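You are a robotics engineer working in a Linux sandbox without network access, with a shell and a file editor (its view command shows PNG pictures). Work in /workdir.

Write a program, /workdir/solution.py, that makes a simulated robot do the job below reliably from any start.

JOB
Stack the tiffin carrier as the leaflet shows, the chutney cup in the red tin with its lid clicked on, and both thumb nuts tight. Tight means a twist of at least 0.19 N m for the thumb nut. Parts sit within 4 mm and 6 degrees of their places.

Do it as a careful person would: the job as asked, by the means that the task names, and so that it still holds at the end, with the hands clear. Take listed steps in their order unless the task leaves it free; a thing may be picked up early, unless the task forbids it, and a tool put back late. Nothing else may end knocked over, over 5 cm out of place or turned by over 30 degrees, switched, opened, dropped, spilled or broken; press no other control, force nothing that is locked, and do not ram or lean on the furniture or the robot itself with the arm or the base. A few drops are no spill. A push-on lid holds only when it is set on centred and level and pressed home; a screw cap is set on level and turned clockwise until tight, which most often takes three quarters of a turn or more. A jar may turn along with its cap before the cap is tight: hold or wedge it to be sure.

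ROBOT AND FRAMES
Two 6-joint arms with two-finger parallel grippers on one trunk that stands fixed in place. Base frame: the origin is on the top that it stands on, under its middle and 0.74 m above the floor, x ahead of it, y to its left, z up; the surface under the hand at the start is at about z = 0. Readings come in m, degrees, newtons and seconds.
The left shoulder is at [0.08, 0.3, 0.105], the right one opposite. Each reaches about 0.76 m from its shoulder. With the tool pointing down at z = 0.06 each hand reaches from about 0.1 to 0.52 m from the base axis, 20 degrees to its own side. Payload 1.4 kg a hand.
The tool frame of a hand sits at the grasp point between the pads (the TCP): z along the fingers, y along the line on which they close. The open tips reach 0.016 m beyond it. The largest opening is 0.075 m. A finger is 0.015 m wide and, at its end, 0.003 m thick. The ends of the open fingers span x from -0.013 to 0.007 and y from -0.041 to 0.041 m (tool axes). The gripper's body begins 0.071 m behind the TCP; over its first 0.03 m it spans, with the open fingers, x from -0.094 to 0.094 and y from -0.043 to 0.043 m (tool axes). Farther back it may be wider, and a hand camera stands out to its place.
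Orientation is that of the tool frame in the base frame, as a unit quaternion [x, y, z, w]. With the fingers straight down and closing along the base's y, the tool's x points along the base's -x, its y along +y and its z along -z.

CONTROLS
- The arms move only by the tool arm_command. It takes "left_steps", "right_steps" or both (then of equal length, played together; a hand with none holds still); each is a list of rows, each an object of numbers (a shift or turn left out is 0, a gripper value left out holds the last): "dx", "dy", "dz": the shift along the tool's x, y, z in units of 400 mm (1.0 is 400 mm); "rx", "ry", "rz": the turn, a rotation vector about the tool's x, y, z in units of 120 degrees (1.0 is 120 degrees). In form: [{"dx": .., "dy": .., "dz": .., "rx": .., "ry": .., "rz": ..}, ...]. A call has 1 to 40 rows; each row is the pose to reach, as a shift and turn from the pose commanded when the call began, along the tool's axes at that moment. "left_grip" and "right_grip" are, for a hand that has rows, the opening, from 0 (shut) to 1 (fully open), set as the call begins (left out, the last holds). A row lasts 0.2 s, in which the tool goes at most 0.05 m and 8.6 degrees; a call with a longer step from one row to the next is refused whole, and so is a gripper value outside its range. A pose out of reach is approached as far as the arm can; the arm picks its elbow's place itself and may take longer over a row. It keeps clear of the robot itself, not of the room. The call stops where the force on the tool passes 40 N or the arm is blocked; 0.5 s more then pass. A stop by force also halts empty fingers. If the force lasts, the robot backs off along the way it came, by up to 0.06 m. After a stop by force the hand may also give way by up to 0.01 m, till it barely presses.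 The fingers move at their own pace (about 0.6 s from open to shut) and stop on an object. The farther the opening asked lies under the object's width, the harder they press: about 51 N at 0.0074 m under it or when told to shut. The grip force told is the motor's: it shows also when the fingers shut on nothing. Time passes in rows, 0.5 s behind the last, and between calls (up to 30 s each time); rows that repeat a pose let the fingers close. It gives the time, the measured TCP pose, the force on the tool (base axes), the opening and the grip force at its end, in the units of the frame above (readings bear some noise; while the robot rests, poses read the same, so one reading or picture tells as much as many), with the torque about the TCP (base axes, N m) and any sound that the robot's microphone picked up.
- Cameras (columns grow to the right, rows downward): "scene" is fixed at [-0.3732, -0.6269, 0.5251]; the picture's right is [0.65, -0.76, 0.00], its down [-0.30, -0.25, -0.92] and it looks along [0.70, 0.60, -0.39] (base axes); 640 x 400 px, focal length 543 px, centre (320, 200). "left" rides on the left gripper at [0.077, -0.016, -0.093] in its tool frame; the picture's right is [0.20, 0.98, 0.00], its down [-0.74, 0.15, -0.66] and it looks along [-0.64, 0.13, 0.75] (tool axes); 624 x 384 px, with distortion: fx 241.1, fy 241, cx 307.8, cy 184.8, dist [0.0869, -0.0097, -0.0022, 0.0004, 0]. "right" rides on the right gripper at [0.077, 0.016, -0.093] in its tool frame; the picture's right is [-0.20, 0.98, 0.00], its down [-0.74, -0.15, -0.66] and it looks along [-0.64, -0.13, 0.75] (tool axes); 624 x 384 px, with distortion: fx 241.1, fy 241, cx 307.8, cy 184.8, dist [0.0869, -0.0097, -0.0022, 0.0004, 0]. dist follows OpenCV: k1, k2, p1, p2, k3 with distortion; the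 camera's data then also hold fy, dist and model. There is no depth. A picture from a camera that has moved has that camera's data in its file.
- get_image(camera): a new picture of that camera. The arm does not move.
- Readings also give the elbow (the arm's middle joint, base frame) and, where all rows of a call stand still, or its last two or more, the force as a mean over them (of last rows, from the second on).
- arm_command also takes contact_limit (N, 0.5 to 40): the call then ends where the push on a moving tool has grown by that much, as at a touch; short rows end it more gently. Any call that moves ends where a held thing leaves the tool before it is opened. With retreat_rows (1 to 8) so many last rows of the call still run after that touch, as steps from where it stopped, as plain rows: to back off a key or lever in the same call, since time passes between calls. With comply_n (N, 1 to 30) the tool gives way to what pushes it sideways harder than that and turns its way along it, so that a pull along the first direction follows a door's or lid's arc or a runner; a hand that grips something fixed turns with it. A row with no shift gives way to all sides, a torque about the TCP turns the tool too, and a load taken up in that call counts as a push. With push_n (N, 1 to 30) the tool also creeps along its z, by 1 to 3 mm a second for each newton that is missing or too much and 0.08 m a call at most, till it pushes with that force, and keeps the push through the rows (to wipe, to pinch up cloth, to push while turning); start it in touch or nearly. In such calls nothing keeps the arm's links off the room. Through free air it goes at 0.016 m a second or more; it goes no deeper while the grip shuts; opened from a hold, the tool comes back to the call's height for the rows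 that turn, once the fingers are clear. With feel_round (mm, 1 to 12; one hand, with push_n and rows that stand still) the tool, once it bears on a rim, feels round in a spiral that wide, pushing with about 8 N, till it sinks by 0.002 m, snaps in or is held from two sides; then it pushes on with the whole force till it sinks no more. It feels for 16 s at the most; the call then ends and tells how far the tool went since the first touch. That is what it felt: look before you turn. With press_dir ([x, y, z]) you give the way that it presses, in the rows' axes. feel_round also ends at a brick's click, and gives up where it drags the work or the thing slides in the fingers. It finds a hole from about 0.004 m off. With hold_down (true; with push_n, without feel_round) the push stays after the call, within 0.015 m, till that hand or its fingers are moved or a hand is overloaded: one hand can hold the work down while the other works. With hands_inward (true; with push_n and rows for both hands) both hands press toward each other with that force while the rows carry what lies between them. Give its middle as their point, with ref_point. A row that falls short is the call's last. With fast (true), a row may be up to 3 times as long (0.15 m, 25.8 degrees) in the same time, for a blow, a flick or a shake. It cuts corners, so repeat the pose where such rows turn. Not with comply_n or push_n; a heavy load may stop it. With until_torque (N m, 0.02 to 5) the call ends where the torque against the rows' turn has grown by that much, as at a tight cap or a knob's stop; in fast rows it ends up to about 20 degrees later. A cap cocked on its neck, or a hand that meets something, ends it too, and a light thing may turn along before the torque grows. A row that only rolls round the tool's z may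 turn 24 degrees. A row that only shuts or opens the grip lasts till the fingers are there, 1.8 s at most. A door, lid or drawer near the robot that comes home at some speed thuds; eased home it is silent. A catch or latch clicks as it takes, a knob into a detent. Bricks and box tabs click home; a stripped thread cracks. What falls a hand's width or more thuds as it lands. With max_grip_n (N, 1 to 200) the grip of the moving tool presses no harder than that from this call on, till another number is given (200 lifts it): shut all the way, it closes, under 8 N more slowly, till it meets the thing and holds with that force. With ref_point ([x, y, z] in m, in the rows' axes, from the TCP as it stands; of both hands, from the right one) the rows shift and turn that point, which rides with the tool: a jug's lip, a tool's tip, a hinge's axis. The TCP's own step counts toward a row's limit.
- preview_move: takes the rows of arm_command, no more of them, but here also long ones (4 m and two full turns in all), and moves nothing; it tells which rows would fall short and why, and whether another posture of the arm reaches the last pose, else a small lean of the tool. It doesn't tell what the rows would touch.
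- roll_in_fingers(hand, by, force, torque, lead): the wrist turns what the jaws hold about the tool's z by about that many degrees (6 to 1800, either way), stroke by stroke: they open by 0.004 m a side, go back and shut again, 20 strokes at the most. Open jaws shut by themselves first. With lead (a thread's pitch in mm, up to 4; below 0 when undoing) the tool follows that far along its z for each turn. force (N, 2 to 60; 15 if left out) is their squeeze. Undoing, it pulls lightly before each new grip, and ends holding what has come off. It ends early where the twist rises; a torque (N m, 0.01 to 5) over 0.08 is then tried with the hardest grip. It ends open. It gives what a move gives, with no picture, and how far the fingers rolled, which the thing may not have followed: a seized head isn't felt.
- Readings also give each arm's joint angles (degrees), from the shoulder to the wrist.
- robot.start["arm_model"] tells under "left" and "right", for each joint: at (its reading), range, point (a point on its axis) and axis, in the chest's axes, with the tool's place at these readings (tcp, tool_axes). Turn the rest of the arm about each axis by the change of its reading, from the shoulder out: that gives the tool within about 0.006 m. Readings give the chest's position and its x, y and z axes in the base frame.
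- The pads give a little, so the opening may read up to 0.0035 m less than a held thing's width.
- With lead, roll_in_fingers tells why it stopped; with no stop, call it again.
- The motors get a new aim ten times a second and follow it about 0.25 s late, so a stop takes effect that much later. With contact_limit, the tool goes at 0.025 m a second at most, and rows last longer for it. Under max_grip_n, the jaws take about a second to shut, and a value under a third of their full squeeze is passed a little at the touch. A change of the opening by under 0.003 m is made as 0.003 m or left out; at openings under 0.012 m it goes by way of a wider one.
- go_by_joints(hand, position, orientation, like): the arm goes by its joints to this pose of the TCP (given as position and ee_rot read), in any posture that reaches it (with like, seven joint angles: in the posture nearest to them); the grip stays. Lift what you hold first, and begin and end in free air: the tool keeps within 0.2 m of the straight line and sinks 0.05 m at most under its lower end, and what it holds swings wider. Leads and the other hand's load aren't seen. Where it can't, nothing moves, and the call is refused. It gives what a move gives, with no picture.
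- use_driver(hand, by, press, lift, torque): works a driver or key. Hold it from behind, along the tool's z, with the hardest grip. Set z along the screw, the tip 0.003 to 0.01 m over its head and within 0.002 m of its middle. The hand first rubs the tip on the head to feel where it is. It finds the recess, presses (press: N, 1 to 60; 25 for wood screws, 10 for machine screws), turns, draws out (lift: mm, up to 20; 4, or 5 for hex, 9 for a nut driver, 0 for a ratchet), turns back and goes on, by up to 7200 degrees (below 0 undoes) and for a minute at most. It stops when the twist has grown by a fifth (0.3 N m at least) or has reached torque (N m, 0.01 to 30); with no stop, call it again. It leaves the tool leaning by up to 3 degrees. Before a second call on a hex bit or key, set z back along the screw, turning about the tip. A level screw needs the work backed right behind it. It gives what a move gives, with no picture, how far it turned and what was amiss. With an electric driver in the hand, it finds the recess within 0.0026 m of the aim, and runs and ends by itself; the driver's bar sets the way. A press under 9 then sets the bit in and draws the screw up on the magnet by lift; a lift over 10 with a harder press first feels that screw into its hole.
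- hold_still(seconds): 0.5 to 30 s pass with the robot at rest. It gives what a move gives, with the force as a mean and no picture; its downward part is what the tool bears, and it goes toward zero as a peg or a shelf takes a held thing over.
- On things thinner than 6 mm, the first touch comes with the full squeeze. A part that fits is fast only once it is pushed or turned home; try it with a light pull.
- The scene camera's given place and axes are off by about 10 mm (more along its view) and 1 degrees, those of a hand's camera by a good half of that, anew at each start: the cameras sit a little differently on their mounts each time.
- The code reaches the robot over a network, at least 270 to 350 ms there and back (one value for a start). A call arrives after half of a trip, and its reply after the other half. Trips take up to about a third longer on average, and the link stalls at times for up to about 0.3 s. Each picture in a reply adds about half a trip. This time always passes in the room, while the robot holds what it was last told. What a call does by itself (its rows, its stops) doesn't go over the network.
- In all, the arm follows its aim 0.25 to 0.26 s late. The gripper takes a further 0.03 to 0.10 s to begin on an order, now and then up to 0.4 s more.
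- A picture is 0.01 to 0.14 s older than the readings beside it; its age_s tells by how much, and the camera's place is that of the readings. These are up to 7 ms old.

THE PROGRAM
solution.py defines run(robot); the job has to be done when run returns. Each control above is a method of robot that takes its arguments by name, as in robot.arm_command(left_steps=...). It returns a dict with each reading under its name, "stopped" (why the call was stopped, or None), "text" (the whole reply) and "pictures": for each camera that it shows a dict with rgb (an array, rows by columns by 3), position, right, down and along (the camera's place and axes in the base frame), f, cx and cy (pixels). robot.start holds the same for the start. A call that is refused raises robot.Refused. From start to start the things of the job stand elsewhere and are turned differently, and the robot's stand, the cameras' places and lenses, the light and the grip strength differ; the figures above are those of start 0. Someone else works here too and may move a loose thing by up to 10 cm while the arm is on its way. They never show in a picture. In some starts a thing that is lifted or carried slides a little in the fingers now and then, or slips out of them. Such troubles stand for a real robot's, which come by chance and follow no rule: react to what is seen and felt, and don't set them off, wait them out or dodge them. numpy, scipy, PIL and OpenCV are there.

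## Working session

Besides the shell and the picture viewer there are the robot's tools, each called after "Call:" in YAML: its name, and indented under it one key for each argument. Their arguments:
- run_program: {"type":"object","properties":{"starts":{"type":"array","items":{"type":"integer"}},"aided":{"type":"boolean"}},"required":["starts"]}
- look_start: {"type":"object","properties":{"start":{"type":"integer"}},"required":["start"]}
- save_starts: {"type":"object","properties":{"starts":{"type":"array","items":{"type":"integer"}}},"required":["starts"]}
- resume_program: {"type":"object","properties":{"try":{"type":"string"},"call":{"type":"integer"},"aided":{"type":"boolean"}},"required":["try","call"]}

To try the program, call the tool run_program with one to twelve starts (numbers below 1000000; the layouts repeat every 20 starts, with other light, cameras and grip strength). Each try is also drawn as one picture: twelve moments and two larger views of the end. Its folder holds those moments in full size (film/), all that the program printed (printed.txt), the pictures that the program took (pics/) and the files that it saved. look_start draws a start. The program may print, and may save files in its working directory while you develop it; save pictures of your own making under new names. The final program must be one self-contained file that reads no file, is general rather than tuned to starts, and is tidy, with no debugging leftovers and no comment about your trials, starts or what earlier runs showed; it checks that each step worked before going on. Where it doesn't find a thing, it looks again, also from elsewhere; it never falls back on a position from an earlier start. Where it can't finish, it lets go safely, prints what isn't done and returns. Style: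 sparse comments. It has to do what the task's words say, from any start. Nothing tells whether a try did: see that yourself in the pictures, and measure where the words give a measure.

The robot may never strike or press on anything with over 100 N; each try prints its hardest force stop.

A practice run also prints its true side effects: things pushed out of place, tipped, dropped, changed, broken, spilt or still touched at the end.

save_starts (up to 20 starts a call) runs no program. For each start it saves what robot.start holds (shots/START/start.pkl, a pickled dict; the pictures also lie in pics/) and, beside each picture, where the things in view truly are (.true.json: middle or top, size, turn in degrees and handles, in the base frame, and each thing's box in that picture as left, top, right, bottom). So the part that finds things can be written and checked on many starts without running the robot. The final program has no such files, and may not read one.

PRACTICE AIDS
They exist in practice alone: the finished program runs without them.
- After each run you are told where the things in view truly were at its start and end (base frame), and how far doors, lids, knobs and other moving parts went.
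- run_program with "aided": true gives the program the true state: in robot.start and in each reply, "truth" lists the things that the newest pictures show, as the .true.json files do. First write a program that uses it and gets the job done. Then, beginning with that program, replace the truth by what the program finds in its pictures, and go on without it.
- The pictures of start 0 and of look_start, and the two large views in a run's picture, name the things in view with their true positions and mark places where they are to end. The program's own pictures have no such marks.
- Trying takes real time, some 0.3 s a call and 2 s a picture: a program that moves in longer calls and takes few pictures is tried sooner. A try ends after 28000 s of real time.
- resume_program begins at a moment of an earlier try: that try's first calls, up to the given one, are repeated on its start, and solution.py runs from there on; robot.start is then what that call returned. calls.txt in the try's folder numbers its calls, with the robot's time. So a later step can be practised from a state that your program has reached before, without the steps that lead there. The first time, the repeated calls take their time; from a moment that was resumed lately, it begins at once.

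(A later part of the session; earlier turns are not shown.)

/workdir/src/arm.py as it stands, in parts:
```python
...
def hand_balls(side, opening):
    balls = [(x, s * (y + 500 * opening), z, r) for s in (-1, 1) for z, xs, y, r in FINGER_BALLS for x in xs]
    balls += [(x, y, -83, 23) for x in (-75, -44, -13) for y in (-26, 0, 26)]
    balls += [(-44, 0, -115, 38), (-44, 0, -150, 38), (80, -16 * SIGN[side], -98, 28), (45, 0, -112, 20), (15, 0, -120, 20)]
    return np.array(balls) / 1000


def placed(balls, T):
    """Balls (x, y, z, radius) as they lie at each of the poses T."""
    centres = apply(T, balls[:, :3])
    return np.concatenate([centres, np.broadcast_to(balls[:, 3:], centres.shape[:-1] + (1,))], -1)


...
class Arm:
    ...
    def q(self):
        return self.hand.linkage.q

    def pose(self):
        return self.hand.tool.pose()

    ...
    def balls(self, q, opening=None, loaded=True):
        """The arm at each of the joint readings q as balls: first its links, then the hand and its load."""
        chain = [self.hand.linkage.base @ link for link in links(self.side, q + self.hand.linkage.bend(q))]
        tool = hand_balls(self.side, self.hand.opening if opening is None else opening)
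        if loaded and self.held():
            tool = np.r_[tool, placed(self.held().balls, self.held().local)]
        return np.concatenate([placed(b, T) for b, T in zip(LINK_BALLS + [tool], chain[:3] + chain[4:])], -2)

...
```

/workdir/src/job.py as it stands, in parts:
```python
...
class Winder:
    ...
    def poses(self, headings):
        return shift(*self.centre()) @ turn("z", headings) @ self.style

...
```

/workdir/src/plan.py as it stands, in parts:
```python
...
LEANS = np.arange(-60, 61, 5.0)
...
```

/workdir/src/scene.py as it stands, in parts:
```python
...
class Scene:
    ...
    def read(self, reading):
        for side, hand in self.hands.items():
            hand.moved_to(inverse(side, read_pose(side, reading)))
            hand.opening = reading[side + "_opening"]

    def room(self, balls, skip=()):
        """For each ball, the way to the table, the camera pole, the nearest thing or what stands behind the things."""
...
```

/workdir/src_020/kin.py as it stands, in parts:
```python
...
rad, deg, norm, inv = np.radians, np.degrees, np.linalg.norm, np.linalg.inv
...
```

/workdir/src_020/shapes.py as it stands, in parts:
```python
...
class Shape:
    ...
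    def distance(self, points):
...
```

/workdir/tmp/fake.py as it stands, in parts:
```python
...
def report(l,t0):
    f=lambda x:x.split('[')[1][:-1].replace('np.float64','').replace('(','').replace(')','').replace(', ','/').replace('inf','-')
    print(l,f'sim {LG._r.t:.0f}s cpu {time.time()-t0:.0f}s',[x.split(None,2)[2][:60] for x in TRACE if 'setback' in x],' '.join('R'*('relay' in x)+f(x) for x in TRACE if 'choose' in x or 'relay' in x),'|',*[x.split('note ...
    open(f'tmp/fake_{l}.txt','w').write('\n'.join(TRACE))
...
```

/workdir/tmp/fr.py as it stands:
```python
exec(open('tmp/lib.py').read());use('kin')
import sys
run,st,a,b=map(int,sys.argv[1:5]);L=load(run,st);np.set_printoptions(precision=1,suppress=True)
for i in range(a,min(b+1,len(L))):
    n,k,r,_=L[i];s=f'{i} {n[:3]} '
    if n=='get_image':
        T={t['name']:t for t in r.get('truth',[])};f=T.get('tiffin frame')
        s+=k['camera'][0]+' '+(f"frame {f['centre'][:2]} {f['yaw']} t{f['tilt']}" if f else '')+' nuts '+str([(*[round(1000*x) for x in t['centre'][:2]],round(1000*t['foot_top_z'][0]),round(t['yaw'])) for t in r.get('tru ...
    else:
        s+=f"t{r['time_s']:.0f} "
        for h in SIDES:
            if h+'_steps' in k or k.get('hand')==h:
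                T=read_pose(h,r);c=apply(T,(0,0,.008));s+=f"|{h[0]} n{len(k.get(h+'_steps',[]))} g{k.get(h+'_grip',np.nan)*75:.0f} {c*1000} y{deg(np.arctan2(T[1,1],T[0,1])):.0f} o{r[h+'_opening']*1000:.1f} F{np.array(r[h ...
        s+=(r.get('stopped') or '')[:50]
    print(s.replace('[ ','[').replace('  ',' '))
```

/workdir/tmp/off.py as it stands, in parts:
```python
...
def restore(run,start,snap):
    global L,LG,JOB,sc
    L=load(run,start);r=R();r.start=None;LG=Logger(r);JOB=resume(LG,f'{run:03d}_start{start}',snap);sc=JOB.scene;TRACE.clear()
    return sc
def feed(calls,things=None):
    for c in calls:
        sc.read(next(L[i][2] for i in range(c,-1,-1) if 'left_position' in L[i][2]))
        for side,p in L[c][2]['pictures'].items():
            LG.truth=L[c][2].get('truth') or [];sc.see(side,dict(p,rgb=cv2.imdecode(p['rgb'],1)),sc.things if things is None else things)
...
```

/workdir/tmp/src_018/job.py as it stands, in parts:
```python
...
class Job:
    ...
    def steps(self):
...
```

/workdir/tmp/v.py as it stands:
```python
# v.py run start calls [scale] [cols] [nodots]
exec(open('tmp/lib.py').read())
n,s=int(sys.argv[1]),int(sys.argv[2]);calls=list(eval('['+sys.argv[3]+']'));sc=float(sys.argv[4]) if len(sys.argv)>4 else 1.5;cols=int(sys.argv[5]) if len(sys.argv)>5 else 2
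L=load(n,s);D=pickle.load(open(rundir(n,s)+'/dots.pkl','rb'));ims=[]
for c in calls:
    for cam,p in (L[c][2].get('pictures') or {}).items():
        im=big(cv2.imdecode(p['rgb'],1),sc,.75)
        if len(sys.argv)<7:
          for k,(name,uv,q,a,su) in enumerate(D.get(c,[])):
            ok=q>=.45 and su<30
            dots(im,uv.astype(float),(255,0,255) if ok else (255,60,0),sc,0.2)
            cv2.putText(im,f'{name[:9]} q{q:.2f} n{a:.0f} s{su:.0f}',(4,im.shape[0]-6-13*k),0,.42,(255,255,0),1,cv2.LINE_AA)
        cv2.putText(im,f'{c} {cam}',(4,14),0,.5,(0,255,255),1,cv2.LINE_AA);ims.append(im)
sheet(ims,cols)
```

View /workdir/tmp/a.png

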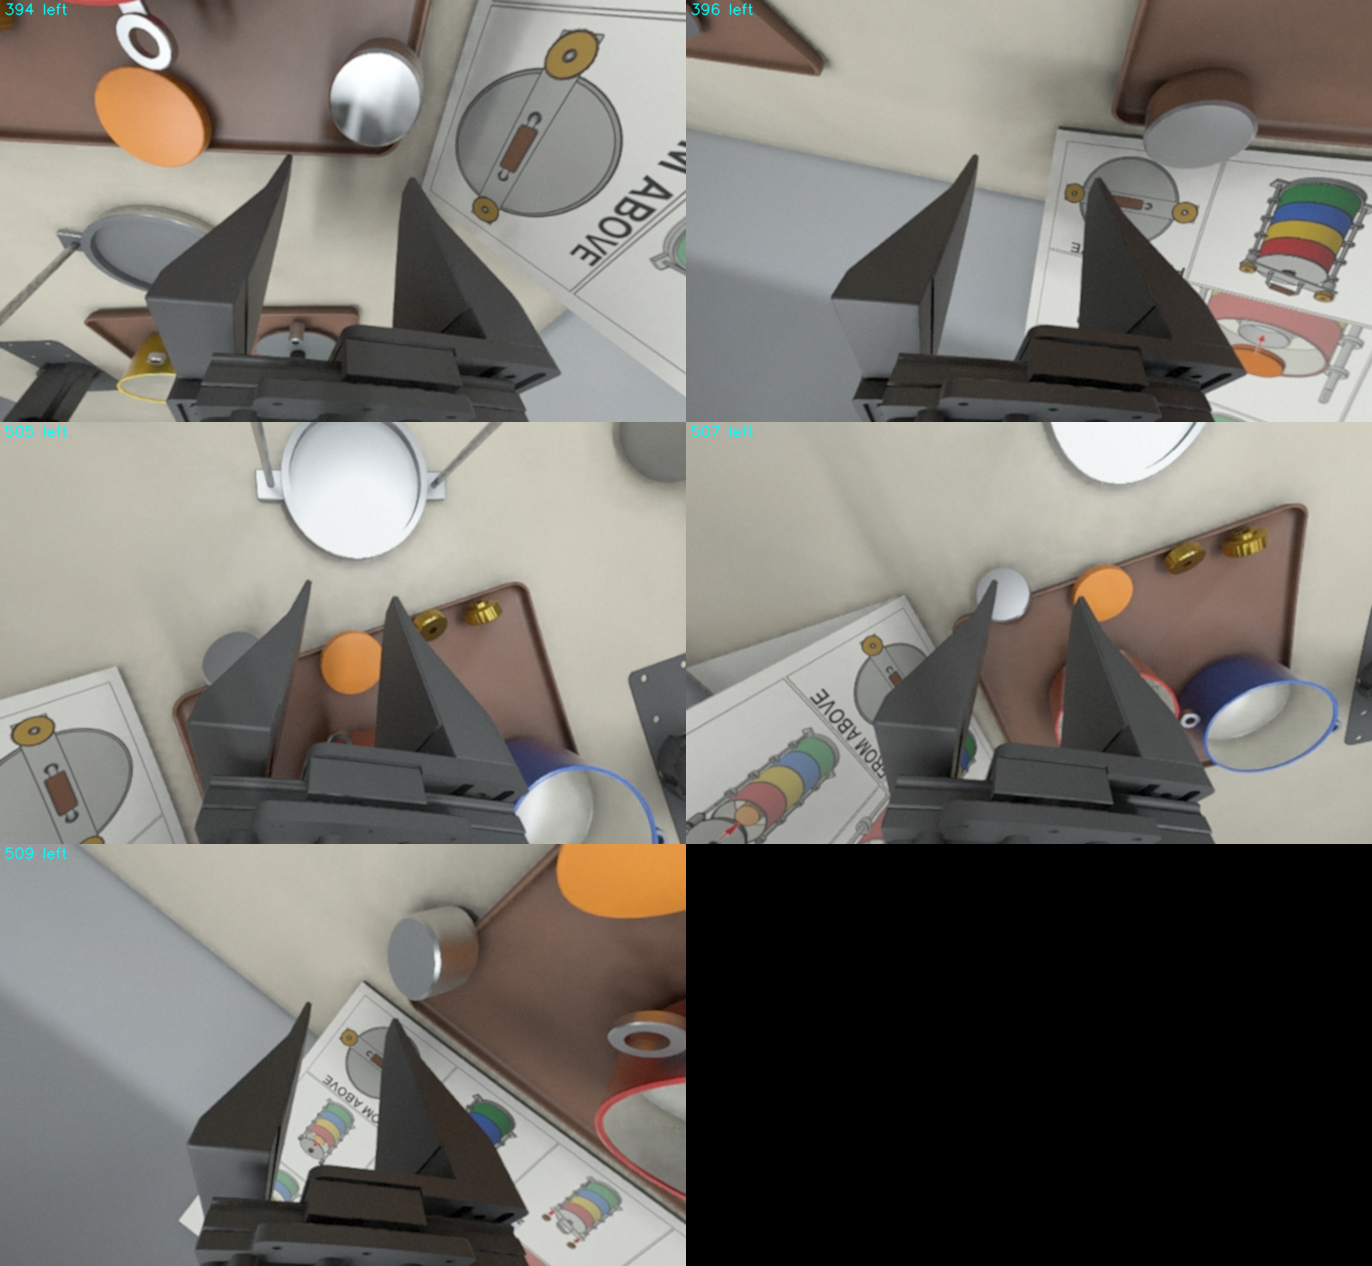

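```bash
cd /workdir; cat tmp/off.py tmp/lib.py; cat src/picture.py
```

```text
# offline harness: restore(run,start,snap) then feed(calls)
exec(open('tmp/lib.py').read());use('kin','shapes','things','picture','track','scene','arm','plan','job','dev')
class R:Refused=KeyError
def restore(run,start,snap):
    global L,LG,JOB,sc
    L=load(run,start);r=R();r.start=None;LG=Logger(r);JOB=resume(LG,f'{run:03d}_start{start}',snap);sc=JOB.scene;TRACE.clear()
    return sc
def feed(calls,things=None):
    for c in calls:
        sc.read(next(L[i][2] for i in range(c,-1,-1) if 'left_position' in L[i][2]))
        for side,p in L[c][2]['pictures'].items():
            LG.truth=L[c][2].get('truth') or [];sc.see(side,dict(p,rgb=cv2.imdecode(p['rgb'],1)),sc.things if things is None else things)
def show(thing,pictures,Ts,half=40,cols=4):
    ims=[]
    for T in Ts:
      for p in pictures:
        C=T if T.ndim==2 else None;C=inv(p.camera)@T;u=p.project(apply(C,[(0,0,thing.height/2)]))[0].astype(int);k=300/(2*half)
        im=cv2.resize(np.pad(p.rgb.astype(np.uint8),((300,300),(300,300),(0,0)))[u[1]+300-half:u[1]+300+half,u[0]+300-half:u[0]+300+half],(300,300),interpolation=cv2.INTER_CUBIC)
        dots(im,p.project(apply(C,p.trace(thing.shape,C,[])[0]))-(u-half),(255,0,255),k,.8);ims.append(im)
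    sheet(ims,cols)
import pickle,cv2,numpy as np,glob,sys
np.set_printoptions(precision=4,suppress=True,linewidth=200)
def rundir(n):
    return glob.glob(f'/workdir/runs/{int(n):03d}_*')[0]
def load(n):
    return pickle.load(open(rundir(n)+'/log.pkl','rb'))
def pics(n):
    out=[];last=None
    for i,(name,k,r,note) in enumerate(load(n)):
        if 'left_position' in r:last=r
        for c,p in (r.get('pictures') or {}).items():
            p=dict(p)
            if p['rgb'].ndim<3:p['rgb']=cv2.imdecode(p['rgb'],1)
            p.update(cam=c,call=i,reading=last,truth=r.get('truth'),note=note);out.append(p)
    return out
def sheet(ims,cols,path='/workdir/tmp/a.png',scale=1):
    h=max(i.shape[0] for i in ims);w=max(i.shape[1] for i in ims)
    S=np.zeros((h*((len(ims)+cols-1)//cols),w*cols,3),np.uint8)
    for k,i in enumerate(ims):S[k//cols*h:k//cols*h+i.shape[0],k%cols*w:k%cols*w+i.shape[1]]=i
    if scale!=1:S=cv2.resize(S,None,fx=scale,fy=scale,interpolation=cv2.INTER_CUBIC if scale>1 else cv2.INTER_AREA)
    cv2.imwrite(path,S[:,:,::-1])
def use(*names):
    for n in names: exec(compile(open(f'/workdir/src/{n}.py').read(),f'/workdir/src/{n}.py','exec'),globals())
def rundir(n,s=None):
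    return sorted(glob.glob(f'/workdir/runs/{int(n):03d}_start'+('*' if s is None else str(s))))[0]
def starts(n):
    return sorted(int(d.split('start')[-1]) for d in glob.glob(f'/workdir/runs/{int(n):03d}_start*'))
def load(n,s=None):
    return pickle.load(open(rundir(n,s)+'/log.pkl','rb'))
def pics(n,s=None):
    out=[];last=None
    for i,(name,k,r,note) in enumerate(load(n,s)):
        if 'left_position' in r:last=r
        for c,p in (r.get('pictures') or {}).items():
            p=dict(p)
            if p['rgb'].ndim<3:p['rgb']=cv2.imdecode(p['rgb'],1)
            p.update(cam=c,call=i,reading=last,truth=r.get('truth'),note=note);out.append(p)
    return out
def stated(p):
    return pose(Rotation.from_matrix(np.c_[p['right'],p['down'],p['along']]).as_matrix(),p['position'])
def dots(im,uv,col,s=1,r=0):
    for u in np.asarray(uv).reshape(-1,2):
        c=((u+.5)*s-.5)
        if np.abs(c).max()<1e4: cv2.circle(im,tuple((c*16).astype(int).tolist()),int(r*16)+6,col,-1,cv2.LINE_AA,4)
def big(rgb,s=2,gamma=.7):
    return cv2.resize((255*(rgb/255.)**gamma).astype(np.uint8),None,fx=s,fy=s,interpolation=cv2.INTER_CUBIC)


# ---------------------------------------------------------------- pictures

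BINS = 8
WORTH = 20
ELITE = 24
RANDOM = np.random.default_rng(0)


def camera_pose(data):
    return pose(Rotation.from_matrix(np.c_[data["right"], data["down"], data["along"]]).as_matrix(), data["position"])


def bin_of(normals):
    return np.round(np.arctan2(normals[:, 1], normals[:, 0]) / np.pi * BINS).astype(int) % BINS


class Edges:
    """The edges of an image, by direction."""

    def __init__(self, tone, grain=None):
        self.slope = [cv2.Scharr(tone, cv2.CV_32F, dx, 1 - dx, scale=1 / 32) for dx in (1, 0)]
        self.grain = grain or max(0.35, float(np.median(np.sqrt((self.slope[0] ** 2).sum(2)))))
        gx, gy = self.slope
        xx, xy, yy = (gx * gx).sum(2), (gx * gy).sum(2), (gy * gy).sum(2)
        self.ridges, self.maps = [], {}
        for a in np.arange(BINS) * np.pi / BINS:
            c, s = float(np.cos(a)), float(np.sin(a))
            power = np.maximum(3.5 * (c * c * xx + 2 * c * s * xy + s * s * yy) - 2.5 * (xx + yy), 0)
            crest = power > 0.6 * cv2.dilate(power, np.ones((3, 3), np.uint8))
            self.ridges.append((100 * self.belief(np.sqrt(power)) * crest).astype(np.uint8))
        self.ridges = np.array(self.ridges)

    def belief(self, strength):
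        return strength ** 2 / (strength ** 2 + (4 * self.grain) ** 2)

    def near(self, reach):
        """For each direction, how much likelier (%) than by chance an edge lies within reach of each pixel."""
        if reach not in self.maps:
            layers = []
            for ridge in self.ridges:
                wide = cv2.dilate(ridge, np.ones((reach | 1,) * 2, np.uint8)).astype(np.float32)
                wide = cv2.GaussianBlur(wide, (0, 0), 0.2 + 0.35 * reach)
                layers.append(wide - 0.8 * cv2.blur(wide, (4 * reach + 13,) * 2))
            self.maps[reach] = np.array(layers).astype(np.int8)
            self.maps[reach][:, (0, -1)] = self.maps[reach][:, :, (0, -1)] = 0
        return self.maps[reach]

    def support(self, pixels, normals, reach):
        maps = self.near(reach)
        u, v = (np.clip(pixels[..., i] + 0.5, 0, maps.shape[2 - i] - 1).astype(np.int32) for i in (0, 1))
        return maps[bin_of(normals), v, u] / np.float32(100)

    def nearest(self, pixels, normals, spread):
        """Like offsets, but coarse, and for many sets of points at once."""
        steps = (np.linspace(-2, 2, 11) * spread).astype(np.float32)
        rows, columns = self.ridges.shape[1:]
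        u, v = (np.clip(pixels[..., i, None] + (0.5 + normals[:, i, None] * steps).astype(np.float32), 0, size - 1).astype(np.int32)
                for i, size in enumerate((columns, rows)))
        votes = self.ridges.take((bin_of(normals)[:, None].astype(np.int32) * rows + v) * columns + u) * (np.exp(-0.5 * (steps / spread) ** 2) / 100)
        votes *= votes
        return votes @ steps / (votes.sum(-1) + 1e-6), np.sqrt(votes.max(-1))

    def offsets(self, pixels, normals, spread):
        """For each point, the way along its normal to the likeliest edge, and the trust in that edge."""
        reach = int(np.ceil(2.5 * spread)) + 2
        steps = np.arange(-reach, reach + 0.1, 0.5)
        gx, gy = (sample(g, pixels[:, None] + steps[:, None] * normals[:, None]) for g in self.slope)
        nx, ny = (normals[:, None, i:i + 1].astype(np.float32) for i in (0, 1))
        s = np.sqrt(np.maximum(((gx * nx + gy * ny) ** 2 - 1.5 * (gy * nx - gx * ny) ** 2).sum(2), 0))
        s = ndimage.gaussian_filter1d(s, 0.8, axis=1)
        a, b, c = s[:, :-2], s[:, 1:-1], s[:, 2:]
        peak = (b > a) & (b >= c)
        at = steps[1:-1] + np.where(peak, 0.25 * (a - c) / np.minimum(a - 2 * b + c, -1e-6), 0)
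        vote = peak * self.belief(b) * (b / (s.max(1, keepdims=True) + 1e-6)) ** 0.5 * np.exp(-0.5 * (at / spread) ** 2)
        best = np.arange(len(vote)), vote.argmax(1)
        return at[best], vote[best]


def sample(image, pixels):
    pixels = pixels.astype(np.float32)
    return cv2.remap(image, pixels[..., 0], pixels[..., 1], cv2.INTER_LINEAR, borderMode=cv2.BORDER_REPLICATE)


class Lens:
    def __init__(self, data):
        self.size = np.array(np.shape(data["rgb"])[1::-1])
        self.focal = float(data["f"]), float(data.get("fy", data["f"]))
        self.centre = float(data["cx"]), float(data["cy"])
        self.dist = [float(k) for k in data.get("dist", np.zeros(5))]

    def project(self, points):
        z = np.maximum(points[..., 2], 1e-3)
        x, y = np.clip(points[..., 0] / z, -2.2, 2.2), np.clip(points[..., 1] / z, -2.2, 2.2)
        k1, k2, p1, p2, k3 = self.dist
        r = x * x + y * y
        radial = 1 + r * (k1 + r * (k2 + r * k3))
        u = x * radial + 2 * p1 * x * y + p2 * (r + 2 * x * x)
        v = y * radial + p1 * (r + 2 * y * y) + 2 * p2 * x * y
        return np.stack([u * self.focal[0] + self.centre[0], v * self.focal[1] + self.centre[1]], -1)

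    def shows(self, points, border=4):
        pixels = self.project(points)
        return (points[..., 2] > 0.015) & ((pixels > border) & (pixels < self.size - 1 - border)).all(-1)


class Picture(Lens):
    def __init__(self, data):
        super().__init__(data)
        self.rgb = cv2.GaussianBlur(np.asarray(data["rgb"], np.float32), (0, 0), 0.7)
        self.tone = 60 * np.log1p(self.rgb / 40)
        self.edges = Edges(self.tone)
        self.blinded = cv2.erode((self.rgb.min(2) > 245).astype(np.uint8), np.ones((7, 7), np.uint8))

    def visible(self, points, shape, C, others):
        """Which points of a shape at C (camera frame) are in plain view."""
        seen = self.shows(apply(C, points))
        u, v = self.project(apply(C, points[seen])).astype(int).T
        seen[seen] = self.blinded[v, u] == 0
        if shape.hides_itself:
            seen[seen] = ~shape.hides(points[seen], inv(C)[:3, 3])
        for other, D in others:
            seen[seen] = ~other.hides(apply(inv(D) @ C, points[seen]), inv(D)[:3, 3], 0.001)
        return seen

    def trace(self, shape, C, others, beyond=0.0):
        """The shape's visible edge points, with their normals in the picture and their weights."""
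        points, tangents, weights = shape.outline(inv(C)[:3, 3])
        seen = norm(points[:, :2], axis=1) >= beyond
        seen[seen] = self.visible(points[seen], shape, C, others)
        points = points[seen]
        along = self.project(apply(C, points + tangents[seen])) - self.project(apply(C, points))
        length = norm(along, axis=1) + 1e-9
        return points, np.c_[-along[:, 1], along[:, 0]] / length[:, None], weights[seen] * np.minimum(length / 4, 1)

    def motion(self, points, normals, C):
        """How far the points move along their normals as C is twisted."""
        pixels = self.project(apply(C, points))
        J = np.stack([((self.project(apply(C, points + e * 1e-5)) - pixels) * normals).sum(1) for e in np.eye(3)], 1) / 1e-5
        return pixels, np.c_[J, np.cross(points, J)]

    def colour_match(self, shape, C, others):
        spots = shape.spots if shape.low_spots is None or unit(inv(C)[:3, 3])[2] > 0.3 else shape.low_spots
        spots = spots[self.visible(spots, shape, C, others)]
        return float(self.coloured(shape, self.project(apply(C, spots))).mean()) if len(spots) > 3 else 0.0

    def coloured(self, shape, pixels):
        colours = sample(self.rgb, pixels[None])
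        if shape.tinted:
            colours = np.average(colours, 1, np.ptp(colours[0], axis=1) ** 2 + 1)[None].astype(np.float32)
        hue, saturation, value = cv2.cvtColor(colours, cv2.COLOR_RGB2HSV)[0].T
        first, last, least, most = COLOURS[shape.colour]
        least = least * np.interp(value, (225, 255), (1, 0.5))
        return ((hue - first) % 360 < last - first) & (saturation >= least) & (saturation <= most)

    def plan_view(self, z):
        """The edges of the plane at height z, seen from above on the table's grid."""
        points = apply(inv(self.camera), np.dstack([GRID, np.full(GRID.shape[:2], z)])).astype(np.float32)
        usable = self.shows(points) & (norm(points, axis=2) < 0.62)
        return Edges(sample(self.tone, self.project(points)), self.edges.grain).near(3) * usable


CELL = 0.002
GRID = np.dstack(np.meshgrid(np.arange(0.0, 0.68, CELL), np.arange(-0.76, 0.76, CELL)))


class Match:
    """A shape fitted to a picture, starting at C, whose twist has the covariance cov."""

    def __init__(self, picture, shape, C, cov, others, reach=np.inf, hops=2):
        self.picture, self.shape, self.start, self.others = picture, shape, C, others
        self.twist, self.amount, self.quality, self.contrast, self.colour, self.surprise = np.zeros(6), 0, 0, 0, 0, 0
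        self.prior = np.linalg.inv(cov)
        if self.retrace() and self.search(np.linalg.cholesky(cov), reach, hops):
            self.refine()

    def pose(self):
        return self.start @ twist(self.twist)

    def score(self):
        return (self.quality - 0.4) * self.amount - 0.5 * self.surprise

    def evidence(self, lenient):
        return (self.contrast - (0.28 if lenient else 0.36)) * np.sqrt(self.amount) * (self.amount > 8)

    def retrace(self):
        self.points, self.normals, self.weights = self.picture.trace(self.shape, self.pose(), self.others)
        self.amount = self.weights.sum()
        return self.amount > 4

    def pixels_at(self, twists, points):
        R = self.start[:3, :3] @ Rotation.from_rotvec(twists[:, 3:]).as_matrix()
        return self.picture.project((points @ R.transpose(0, 2, 1) + apply(self.start, twists[:, :3])[:, None]).astype(np.float32))

    def ranked(self, tries, root, level):
        every = len(self.points) // (150 if level > 1 else 300) + 1
        support = self.picture.edges.support(self.pixels_at(tries @ root.T, self.points[::every]), self.normals[::every], level)
        return tries[np.argsort((tries ** 2).sum(1) * (1 if level > 1 else 0.5) - every * support @ self.weights[::every])]

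    def snap(self, tries, root):
        """Pull each of the tries onto the edges next to it."""
        every = len(self.points) // 150 + 1
        points, normals, weights = self.points[::every], self.normals[::every], self.weights[::every] * every
        J = self.picture.motion(points, normals, self.pose())[1] @ root
        for spread in (4, 3, 2, 1.3, 1):
            offset, trust = self.picture.edges.nearest(self.pixels_at(tries @ root.T, points), normals, spread)
            weighted = (trust * weights / spread ** 2)[..., None] * J
            pull = (weighted * offset[..., None]).sum(1) - tries
            tries = tries + np.linalg.solve(weighted.swapaxes(1, 2) @ J + np.eye(6), pull[..., None])[..., 0]
        return tries

    def search(self, root, reach, hops):
        """Random search on coarse edge maps, then hops from one close fit to the next."""
        J = self.picture.motion(self.points, self.normals, self.start)[1] @ root
        power, axes = np.linalg.eigh(J.T @ (J * self.weights[:, None]) / self.amount)
        pixels, root = np.sqrt(np.maximum(power, 1e-9)), root @ axes
        spread = widest = np.minimum(1.3, reach / pixels)
        best = np.zeros((1, 6))
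        for level in (12, 6, 3):
            if np.prod(np.maximum(1, 6 * spread * pixels / level)) > 800 or level == 3:
                count = int(np.clip(40 * np.prod(np.maximum(1, 3 * spread * pixels / level)), 200, 2500))
                tries = best[RANDOM.integers(len(best), size=count)] + RANDOM.normal(size=(count, 6)) * spread
                best = self.ranked(np.r_[best, tries], root, level)[:ELITE]
                self.twist, spread = root @ best[0], np.minimum(np.minimum(spread, 0.6), 0.4 * level / pixels)
                if not self.retrace():
                    return False
        spin = inv(root)[:, 5] * norm(root[5]) * np.isinf(reach)
        for _ in range(hops):
            best = self.ranked(np.r_[best[:1], self.snap(best, root)], root, 1)
            self.twist = root @ best[0]
            if not self.retrace():
                return False
            steps = RANDOM.normal(size=(ELITE, 6)) * np.minimum(widest, 4 / pixels) * RANDOM.uniform(0.3, 1, (ELITE, 1))
            best = best[0] + np.r_[[np.zeros(6)], steps, np.outer(np.linspace(-3, 3, 12) + RANDOM.normal() * 0.2, spin)]
        return True

    def refine(self):
        for spread in (2.0, 1.5, 1.2, 1.0, 1.0):
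            pixels, J = self.picture.motion(self.points, self.normals, self.pose())
            offset, trust = self.picture.edges.offsets(pixels, self.normals, spread)
            weighted = J * (trust * self.weights / (1 + trust @ self.weights / WORTH))[:, None]
            self.info = weighted.T @ J
            self.pull = weighted.T @ offset + self.info @ self.twist
            self.twist = np.linalg.solve(self.info + self.prior, self.pull)
            if spread == 1.5 and not self.retrace():
                return
        self.quality = float(trust @ self.weights / self.amount)
        self.contrast = float(self.picture.edges.support(pixels, self.normals, 3) @ self.weights / self.amount)
        self.surprise = float(self.twist @ self.prior @ self.twist)
        if self.shape.colour:
            self.colour = self.picture.colour_match(self.shape, self.pose(), self.others)
```

```bash
cd /workdir; awk '$1>=33 && $1<=104' runs/022_start29/trace.txt | grep -v " play \|inspect\|vantage" | sed 's/np.float64//g; s/  */ /g; s/\[ /[/g' | cut -c1-170 | head -50; awk '$1>=97 && $1<=104' runs/022_start29/trace.txt | grep " play " | sed 's/  */ /g'| cut -c1-170
```

```text
 39 140.2 refound second thumb nut [222.6 164.4 5.9 -0. 0. ] [223, 165, 4, 19, 121, 0]
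 39 140.2 SNAP green tin 39
 39 140.2 choose green tin [(inf), (1.49)]
 42 151.5 miss right green tin n=212 q=0.05 s=1
 42 151.5 refound green tin [344. -326. 4. -77.5 0. ] [346, -328, 4, 52, -78, 0]
 42 151.5 setback the green tin has been moved
 42 151.5 choose green tin [(inf), (1.49)]
 46 160.1 setback the green tin has been moved
 47 162.5 choose green tin [(inf), (3.24)]
 51 174.3 setback the green tin has been moved
 52 177.0 choose green tin [(inf), (3.9)]
 60 197.3 grasp right green tin off [-0.6 0.6 0.1 -0.1 -0. -0. ] lean 35 open 23.9 [343.3 -326.9 4. -78.3 0.6] [346, -328, 4, 52, -78, 0]
 63 200.7 lifted right green tin off [-0.5 1.3 0. 2.4 0.1 -1.2] lean 35 open 2.7 [339.9 -324.4 54.7 -77.9 2.3] [341, -326, 50, 107, -78, 3]
 68 223.6 jump left green tin [-2.9 -0.8 -8. 0.1 -0.7 0.3] 0.68 0.7
 85 255.9 jump left frame [4.5 6.3 -0.2 -0.4 0.3 -0.6] 0.62 0.74
 90 265.9 SNAP blue tin 90
 90 265.9 choose blue tin [(2.41), (inf)]
 100 296.6 grasp left blue tin off [14.4 1.4 -7.4 -0.9 3. 1.5] lean 45 open 23.7 [246.3 319.1 5.6 85.3 0.4] [248, 329, 4, 52, -96, 0]
 100 296.6 setback the hand can't get to the blue tin
 101 298.5 choose blue tin [(3.65), (inf)]
 98 293.8 play l [-25. 20. 121. 66. -35. 53.] err [-0.11 -1.02 -0.51 3.08 -3.17 0.43] s [0 0 0 0 0 0] mm [ 1.8 5.7 16.2] bias [-0.01 0.03 0.11 0.1 -0.34 0.01]
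 99 295.2 play l [-25. 20. 121. 66. -35. 53.] err [-0.01 -1. -0.55 3.1 -2.81 0.45] s [0 0 0 0 0 0] mm [ 1.2 5.6 15.5] bias [-0.01 0.03 0.11 0.1 -0.34 0.01]
 100 296.6 play l [-25. 20. 121. 66. -35. 53.] err [-0.11 -0.97 -0.46 3.03 -2.91 0.39] s [0 0 0 0 0 0] mm [ 1.1 5.5 15.3] bias [ 0. 0.33 0.41 -0.2 -0.04 -0.29]
 101 298.5 play l [-25. 15. 116. 77. -38. 53.] err [ 0.14 0.08 1.29 -0.62 -0.15 0.35] s [0 0 0 0 0 0] mm [-3.5 2.6 -3.7] bias [ 0.09 0.63 0.71 -0.5 0.26 -0.56]
 103 309.7 play l [ -16. -1. 117. 77. -41. -106.] err [ 0.17 -0.13 0.09 -0.24 0.21 0.39] s [0 0 0 0 0 0] mm [-0. 0.1 -0.3] bias [0. 0. 0. 0. 0. 0.]
```

```bash
cd /workdir; python tmp/fr.py 22 29 90 104 | cut -c1-200; python tmp/v.py 22 29 "42,46,51,93,95,97" 1.1 2
```

```text
90 get l frame [0.294, 0.032] -5.0 t0 nuts [(270, 185, 4, -90), (223, 165, 4, 121)]
91 arm t277 |l n35 g24 [317.4 322.6 168.7] y43 o23.8 F[-1.8 1. -3.3] 
92 arm t282 |l n19 g24 [297.2 332.1 90.1] y4 o23.8 F[0.2 0.5 2.1] 
93 get l frame [0.294, 0.032] -5.0 t0 nuts [(270, 185, 4, -90), (223, 165, 4, 121)]
94 arm t286 |l n14 gnan [296.3 331.  68.7] y4 o23.8 F[-0.1 -1.6 2.4] 
95 get l frame [0.294, 0.032] -5.0 t0 nuts [(270, 185, 4, -90), (223, 165, 4, 121)]
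96 arm t291 |l n14 gnan [296.6 331.8 68.5] y5 o23.8 F[-0.6 -1.4 1.5] 
97 get l frame [0.294, 0.032] -5.0 t0 nuts [(270, 185, 4, -90), (223, 165, 4, 121)]
98 arm t294 |l n7 gnan [298.5 338.7 55.5] y3 o23.8 F[0.1 -3.  7.8] 
99 arm t295 |l n3 gnan [297.9 338.5 54.8] y3 o23.7 F[1.4 -2.7 10.2] 
100 arm t297 |l n3 gnan [297.8 338.4 54.6] y3 o23.7 F[2.3 -2.2 11.7] 
101 arm t298 |l n5 gnan [293.8 341.2 87.2] y3 o23.8 F[-1. -0.2 -2.1] 
102 arm t306 |l n22 g24 [302.7 338.1 150.8] y116 o23.8 F[3.3 0.2 1.2] 
103 arm t310 |l n17 g24 [297.4 316.8 86.1] y176 o23.8 F[2.5 -1.3 0.6] 
104 get l frame [0.294, 0.032] -5.0 t0 nuts [(270, 185, 4, -90), (223, 165, 4, 121)]
```

View /workdir/tmp/a.png

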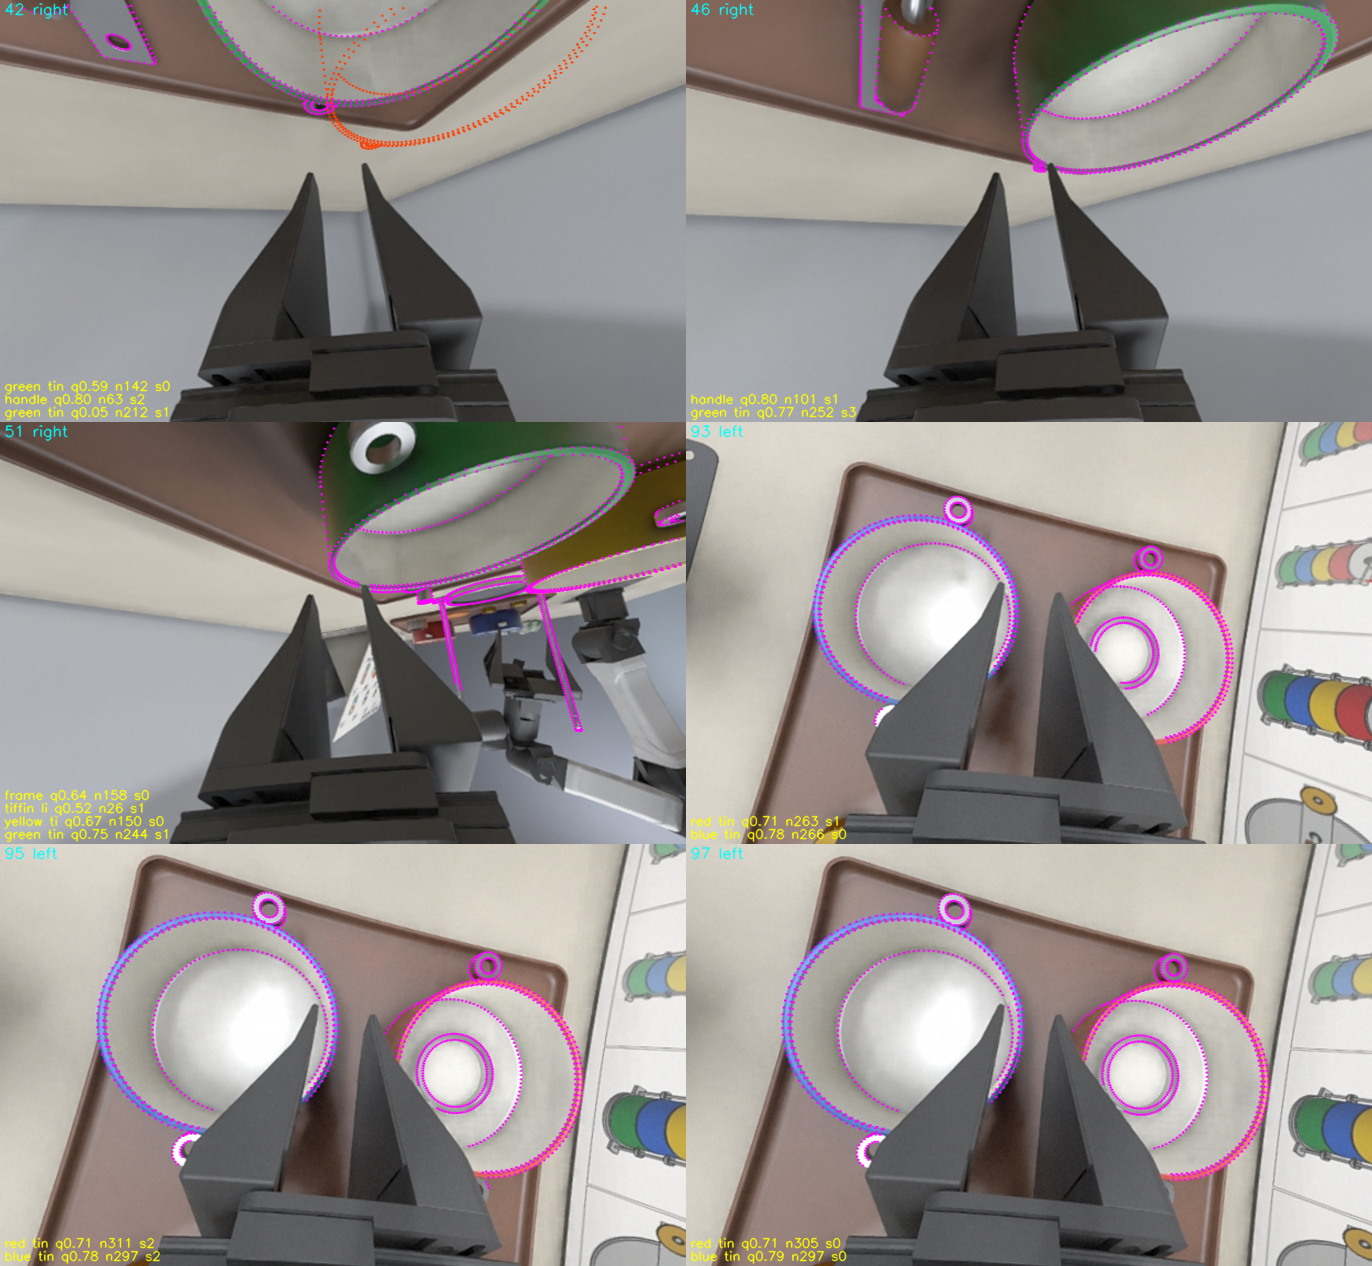

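```bash
cd /workdir; cat src/things.py | sed -n 1,66p; grep -n -A6 "def leaning" src/*.py; grep -h "^ *[0-9]* *[0-9.]* grasp .* tin" runs/019_*/trace.txt runs/02*/trace.txt | awk '{for(i=1;i<=NF;i++)if($i=="lean")printf "%s ",$(i+1)}'
```

```text
# ---------------------------------------------------------------- the parts

ROD, ROD_RADIUS, ROD_TOP = 0.066, 0.003, 0.213
EARS = (shift(-ROD, 0, 0), shift(ROD, 0, 0))
TRAY, RIM = 0.004, 0.012
TIN_RADIUS, TIN_HEIGHT, TIN_PITCH, TIN_FLOOR, TIN_EYE = 0.0539, 0.048, 0.042, 0.0095, 0.0344
CUP_RADIUS, CUP_HEIGHT = 0.022, 0.024
CAP_RADIUS, CAP_HEIGHT = 0.0252, 0.010
NUT_RADIUS, NUT_HEIGHT, NUT_START, NUT_SEAT, THREAD_PITCH = 0.0127, 0.0143, 0.209, 0.2025, 0.001

# hue from, hue to, least and greatest saturation
COLOURS = {"green": (68, 175, 0.15, 1), "blue": (190, 275, 0.15, 1), "yellow": (28, 68, 0.4, 1),
           "red": (-30, 20, 0.35, 1), "orange": (14, 48, 0.5, 1), "brass": (26, 64, 0.42, 1), "steel": (-180, 360, 0, 0.33)}


def tin_shape(colour):
    shape = Shape()
    shape.tube(0.0545, 0.0527, 0.0065, TIN_HEIGHT)
    shape.tube(0.0527, 0, 0.0065, TIN_FLOOR, flank=0)
    shape.tube(0.0495, 0, 0, 0.0065, flank=0)
    shape.ring(0.0527, TIN_HEIGHT)
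    shape.ring(0.055, TIN_HEIGHT)
    shape.ring(0.0526, 0.0464, weight=0.3)
    shape.ring(0.0544, 0.0065, weight=0.4)
    shape.ring(0.0495, 0, weight=0.3)
    shape.ring(0.0526, TIN_FLOOR, weight=0.2)
    for ear in EARS:
        shape.tube(0.0083, 0.0047, TIN_EYE, 0.0403, ear)
        for radius, z in ((0.0083, 0.0403), (0.0047, 0.0403), (0.0083, TIN_EYE), (0.0055, TIN_EYE)):
            shape.ring(radius, z, ear)
    if colour == "red":
        shape.tube(0.0273, 0.0231, 0.001, 0.0146, flank=0)
        shape.ring(0.0273, 0.0146, weight=0.6)
        shape.ring(0.0231, 0.0146, weight=0.6)
    shape.colour, shape.spots = colour, circles((TIN_RADIUS, TIN_HEIGHT), (0.0545, 0.038), (0.0545, 0.028))
    shape.tinted = True
    return shape


def frame_shape():
    shape = Shape()
    shape.tube(0.0575, 0.055, 0, 0.0083)
    shape.ring(0.0572, 0.0083)
    shape.ring(0.0572, 0, weight=0.5)
    for ear, s in zip(EARS, (-1, 1)):
        shape.tube(0.0029, 0, 0.004, ROD_TOP, ear)
        shape.ring(0.0024, ROD_TOP, ear)
        shape.path([(s * x, y, 0.004) for x, y in ((0.059, -0.0114), (0.0777, -0.0114), (0.0777, 0.0114), (0.059, 0.0114))])
    shape.colour, shape.spots = "steel", circles((0.02, 0.004), (0.04, 0.004))
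    return shape


def lid_shape():
    shape = Shape()
    shape.tube(0.0553, 0, 0.005, 0.0086, flank=0)
    shape.ring(0.0553, 0.0086)
    shape.tube(0.0105, 0, 0.0086, 0.0234)
    shape.ring(0.0105, 0.0234)
    shape.ring(0.0105, 0.0086)
    for ear in EARS:
        shape.tube(0.0084, 0.0042, 0.006, 0.0251, ear, 0.5)
        shape.ring(0.0084, 0.0251, ear)
        shape.ring(0.0042, 0.0251, ear)
        shape.ring(0.0084, 0.006, ear, 0.3)
src/kin.py:99:def leaning(lean):
src/kin.py-100-    """Fingers down, leaning toward x about the line on which they close."""
src/kin.py-101-    return turn("y", 180 - lean)
src/kin.py-102-
src/kin.py-103-
src/kin.py-104-# ---------------------------------------------------------------- arm kinematics
src/kin.py-105-
35 30 35 35 35 50 35 45 45 40 35 45 30 40 30 40 35 35 35 30 30 40 30 40 40 35 35 40 35 40 35 35 45 45 40 35 30 30 30 30 
```

```bash
cd /workdir; sed -n '/^def hand_shape/,$p' src/things.py; cat > tmp/t30.py <<'EOF'
exec(open('tmp/off.py').read())
sc=restore(22,29,90);st=JOB.steps[1];t=st.thing;feed([93,95,97]);arm=JOB.arms[0]
for c in (97,98,100):
    sc.read(next(L[i][2] for i in range(c,-1,-1) if 'left_position' in L[i][2]))
    G=inv(t.pose())@arm.pose();B=placed(hand_balls('left',.024),G);d=t.shape.distance(B[:,:3])-B[:,3]
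    print(c,G[:3,3]*1000,'z',G[:3,2].round(2),'x',G[:3,0].round(2),d.min()*1000,hand_balls('left',.024)[d.argmin()]*1000,B[d.argmin()]*1000)
    B=arm.balls(arm.q[None]);r=sc.room(B,[t]);print('room',r.min()*1000,r.argmin(),B[0,r.argmin()]*1000,B.shape)
H=st.hold
for k,l in enumerate(LEANS):
    B=placed(hand_balls('left',.024),H.poses[:,k]);d=(t.shape.distance(B[...,:3].reshape(-1,3)).reshape(B.shape[:2])-B[...,3]).min(1)
    print(l,np.round(d[:24]*1000).astype(int))
EOF
OMP_NUM_THREADS=1 python tmp/t30.py
```

```text
def hand_shape(side, opening):
    shape = Shape()
    for s in (-1, 1):
        def finger(*corners):
            return [(x / 1000, s * (y / 1000 + opening / 2), z / 1000) for x, y, z in corners]

        knuckle = [(6.5, 0, -15), (6.5, 6.2, -15), (-29, 0, -15), (-29, 6.2, -15)]
        shape.hull(finger((6.5, 0, 15), (6.5, 1.5, 15), (-7, 0, 11), (-7, 1.5, 11), *knuckle))
        shape.hull(finger((6.5, 3, -66), (6.5, 23.5, -52), (6.5, 23.5, -66), (-75, 3, -66), (-75, 23.5, -66), *knuckle))
        if s == -SIGN[side]:
            shape.path(finger((5.9, 1, 16), (6.4, 6.2, -15), (6.4, 23.2, -55.8), (6.4, 23.3, -63.4), (5.2, 3.7, -62.4)))
            inner = (-49.7, 1.3, -39)
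        else:
            shape.path(finger((5.9, 1, 16), (6.4, 6.2, -15), (5.9, 21.8, -50.6), (4.6, 23.3, -66)))
            inner = (-51.3, 2.2, -36.9)
        if opening > 0.06:
            shape.path(finger((3.3, -0.5, 13), (-6.8, -1.05, 9.9), inner))
    shape.block((-0.094, -0.05, -0.1), (0.0065, 0.05, -0.064))
    shape.tube(0.03, 0, -0.24, -0.1, shift(-0.044, 0, 0), flank=0)
    shape.hides_itself = False
    return shape
97 [  7.8 -53.4  75.5] z [ 0.7  0.1 -0.7] x [0.7 0.1 0.7] 15.7454772845665 [-36.  -18.  -28.    6.5] [-39.5 -41.6  70.1   6.5]
room 24.96336498713117 41 [315.2 313.9  71.7   3.5] (1, 72, 4)
98 [ 14.  -54.6  62.5] z [ 0.7  0.1 -0.7] x [0.7 0.1 0.8] -0.04112401532006642 [-36.  -18.  -28.    6.5] [-32.5 -41.2  54.5   6.5]
room 16.684357019785644 41 [316.5 320.1  58.    3.5] (1, 72, 4)
100 [ 13.7 -54.   61.6] z [ 0.7  0.1 -0.7] x [0.7 0.1 0.7] -0.7777739246195092 [-36.  -18.  -28.    6.5] [-32.9 -40.6  53.7   6.5]
room 17.16115352169103 41 [315.7 319.9  57.1   3.5] (1, 72, 4)
-60.0 [-6 -6 -6 -9 -9 -9 -6 -6 -6 -6 -6 -6 -6 -6 -6 -6 -6 -6 -6 -6 -6 -6 -6 -6]
-55.0 [-5 -5 -5 -7 -6 -5 -5 -5 -5 -5 -5 -5 -5 -5 -5 -5 -5 -5 -5 -5 -5 -5 -5 -5]
-50.0 [-5 -5 -5 -9 -9 -5 -5 -5 -5 -5 -5 -5 -5 -5 -5 -5 -5 -5 -5 -5 -5 -5 -5 -5]
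-45.0 [-4 -4 -4 -7 -7 -5 -4 -4 -4 -4 -4 -4 -4 -4 -4 -4 -4 -4 -4 -4 -4 -4 -4 -4]
-40.0 [-4 -4 -4 -4 -4 -4 -4 -4 -4 -4 -4 -4 -4 -4 -4 -4 -4 -4 -4 -4 -4 -4 -4 -4]
-35.0 [-5 -5 -5 -5 -5 -5 -5 -5 -5 -5 -5 -5 -5 -5 -5 -5 -5 -5 -5 -5 -5 -5 -5 -5]
-30.0 [-2 -2 -2 -2 -2 -2 -2 -2 -2 -2 -3 -2 -3 -3 -3 -2 -2 -2 -2 -2 -2 -2 -2 -2]
-25.0 [ 1  1  1  1  1  1  1  1  1  1 -3 -1 -3 -2 -3  1  1  1  1  1  1  1  1  1]
-20.0 [ 2  2  2  2  2  2  2  2  2  2 -3 -1 -2 -2 -3  2  2  2  2  2  2  2  2  2]
-15.0 [ 4  4  4  4  4  4  4  4  4  4 -2 -1 -2 -2 -3  4  4  4  4  4  4  4  4  4]
-10.0 [ 6  6  6  6  6  6  6  6  6  6 -1 -1 -3 -2 -2  6  6  6  6  6  6  6  6  6]
-5.0 [ 7  7  7  7  7  7  7  7  7  6 -1 -1 -2 -2 -1  7  7  7  7  7  7  7  7  7]
0.0 [ 8  8  8  8  8  8  8  8  8  7  0 -2 -2 -2  0  8  8  8  8  8  8  8  8  8]
5.0 [ 8  8  8  8  8  8  8  8  8  7  1 -2 -1 -1  0  8  8  8  8  8  8  8  8  8]
10.0 [ 8  8  8  8  8  8  8  8  8  8  2 -2 -1 -1  0  8  8  8  8  8  8  8  8  8]
15.0 [ 8  8  8  8  8  8  8  8  8  8  3 -2 -2 -1 -1  8  8  8  8  8  8  8  8  8]
20.0 [ 9  9  9  9  9  9  9  9  9  9  3 -2 -2 -1 -1  8  9  9  9  9  9  9  9  9]
25.0 [ 9  9  9  9  9  9  9  9  9  9  2 -2 -3 -2 -1  8  9  9  9  9  9  9  9  9]
30.0 [ 8  8  8  8  8  8  8  8  8  8  2 -3 -4 -2 -1  8  8  8  8  8  8  8  8  8]
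35.0 [ 7  7  7  7  7  7  7  7  7  7  1 -2 -4 -2 -1  7  7  7  7  7  7  7  7  7]
40.0 [ 7  7  7  7  7  7  7  7  7  7  1 -2 -4 -2 -1  7  7  7  7  7  7  7  7  7]
45.0 [ 6  6  6  6  6  6  6  6  6  6  0 -1 -4 -2  0  6  6  6  6  6  6  6  6  6]
50.0 [ 6  6  6  6  6  6  6  6  6  6  0 -1 -4 -2  0  4  6  6  6  6  6  6  6  6]
55.0 [ 5  5  5  5  5  5  5  5  5  5 -1 -1 -4 -3  0  3  5  5  5  5  5  5  5  5]
60.0 [ 3  3  3  3  3  3  3  3  3  3 -1  0 -4 -3  1  1  3  3  3  3  3  3  3  3]
```

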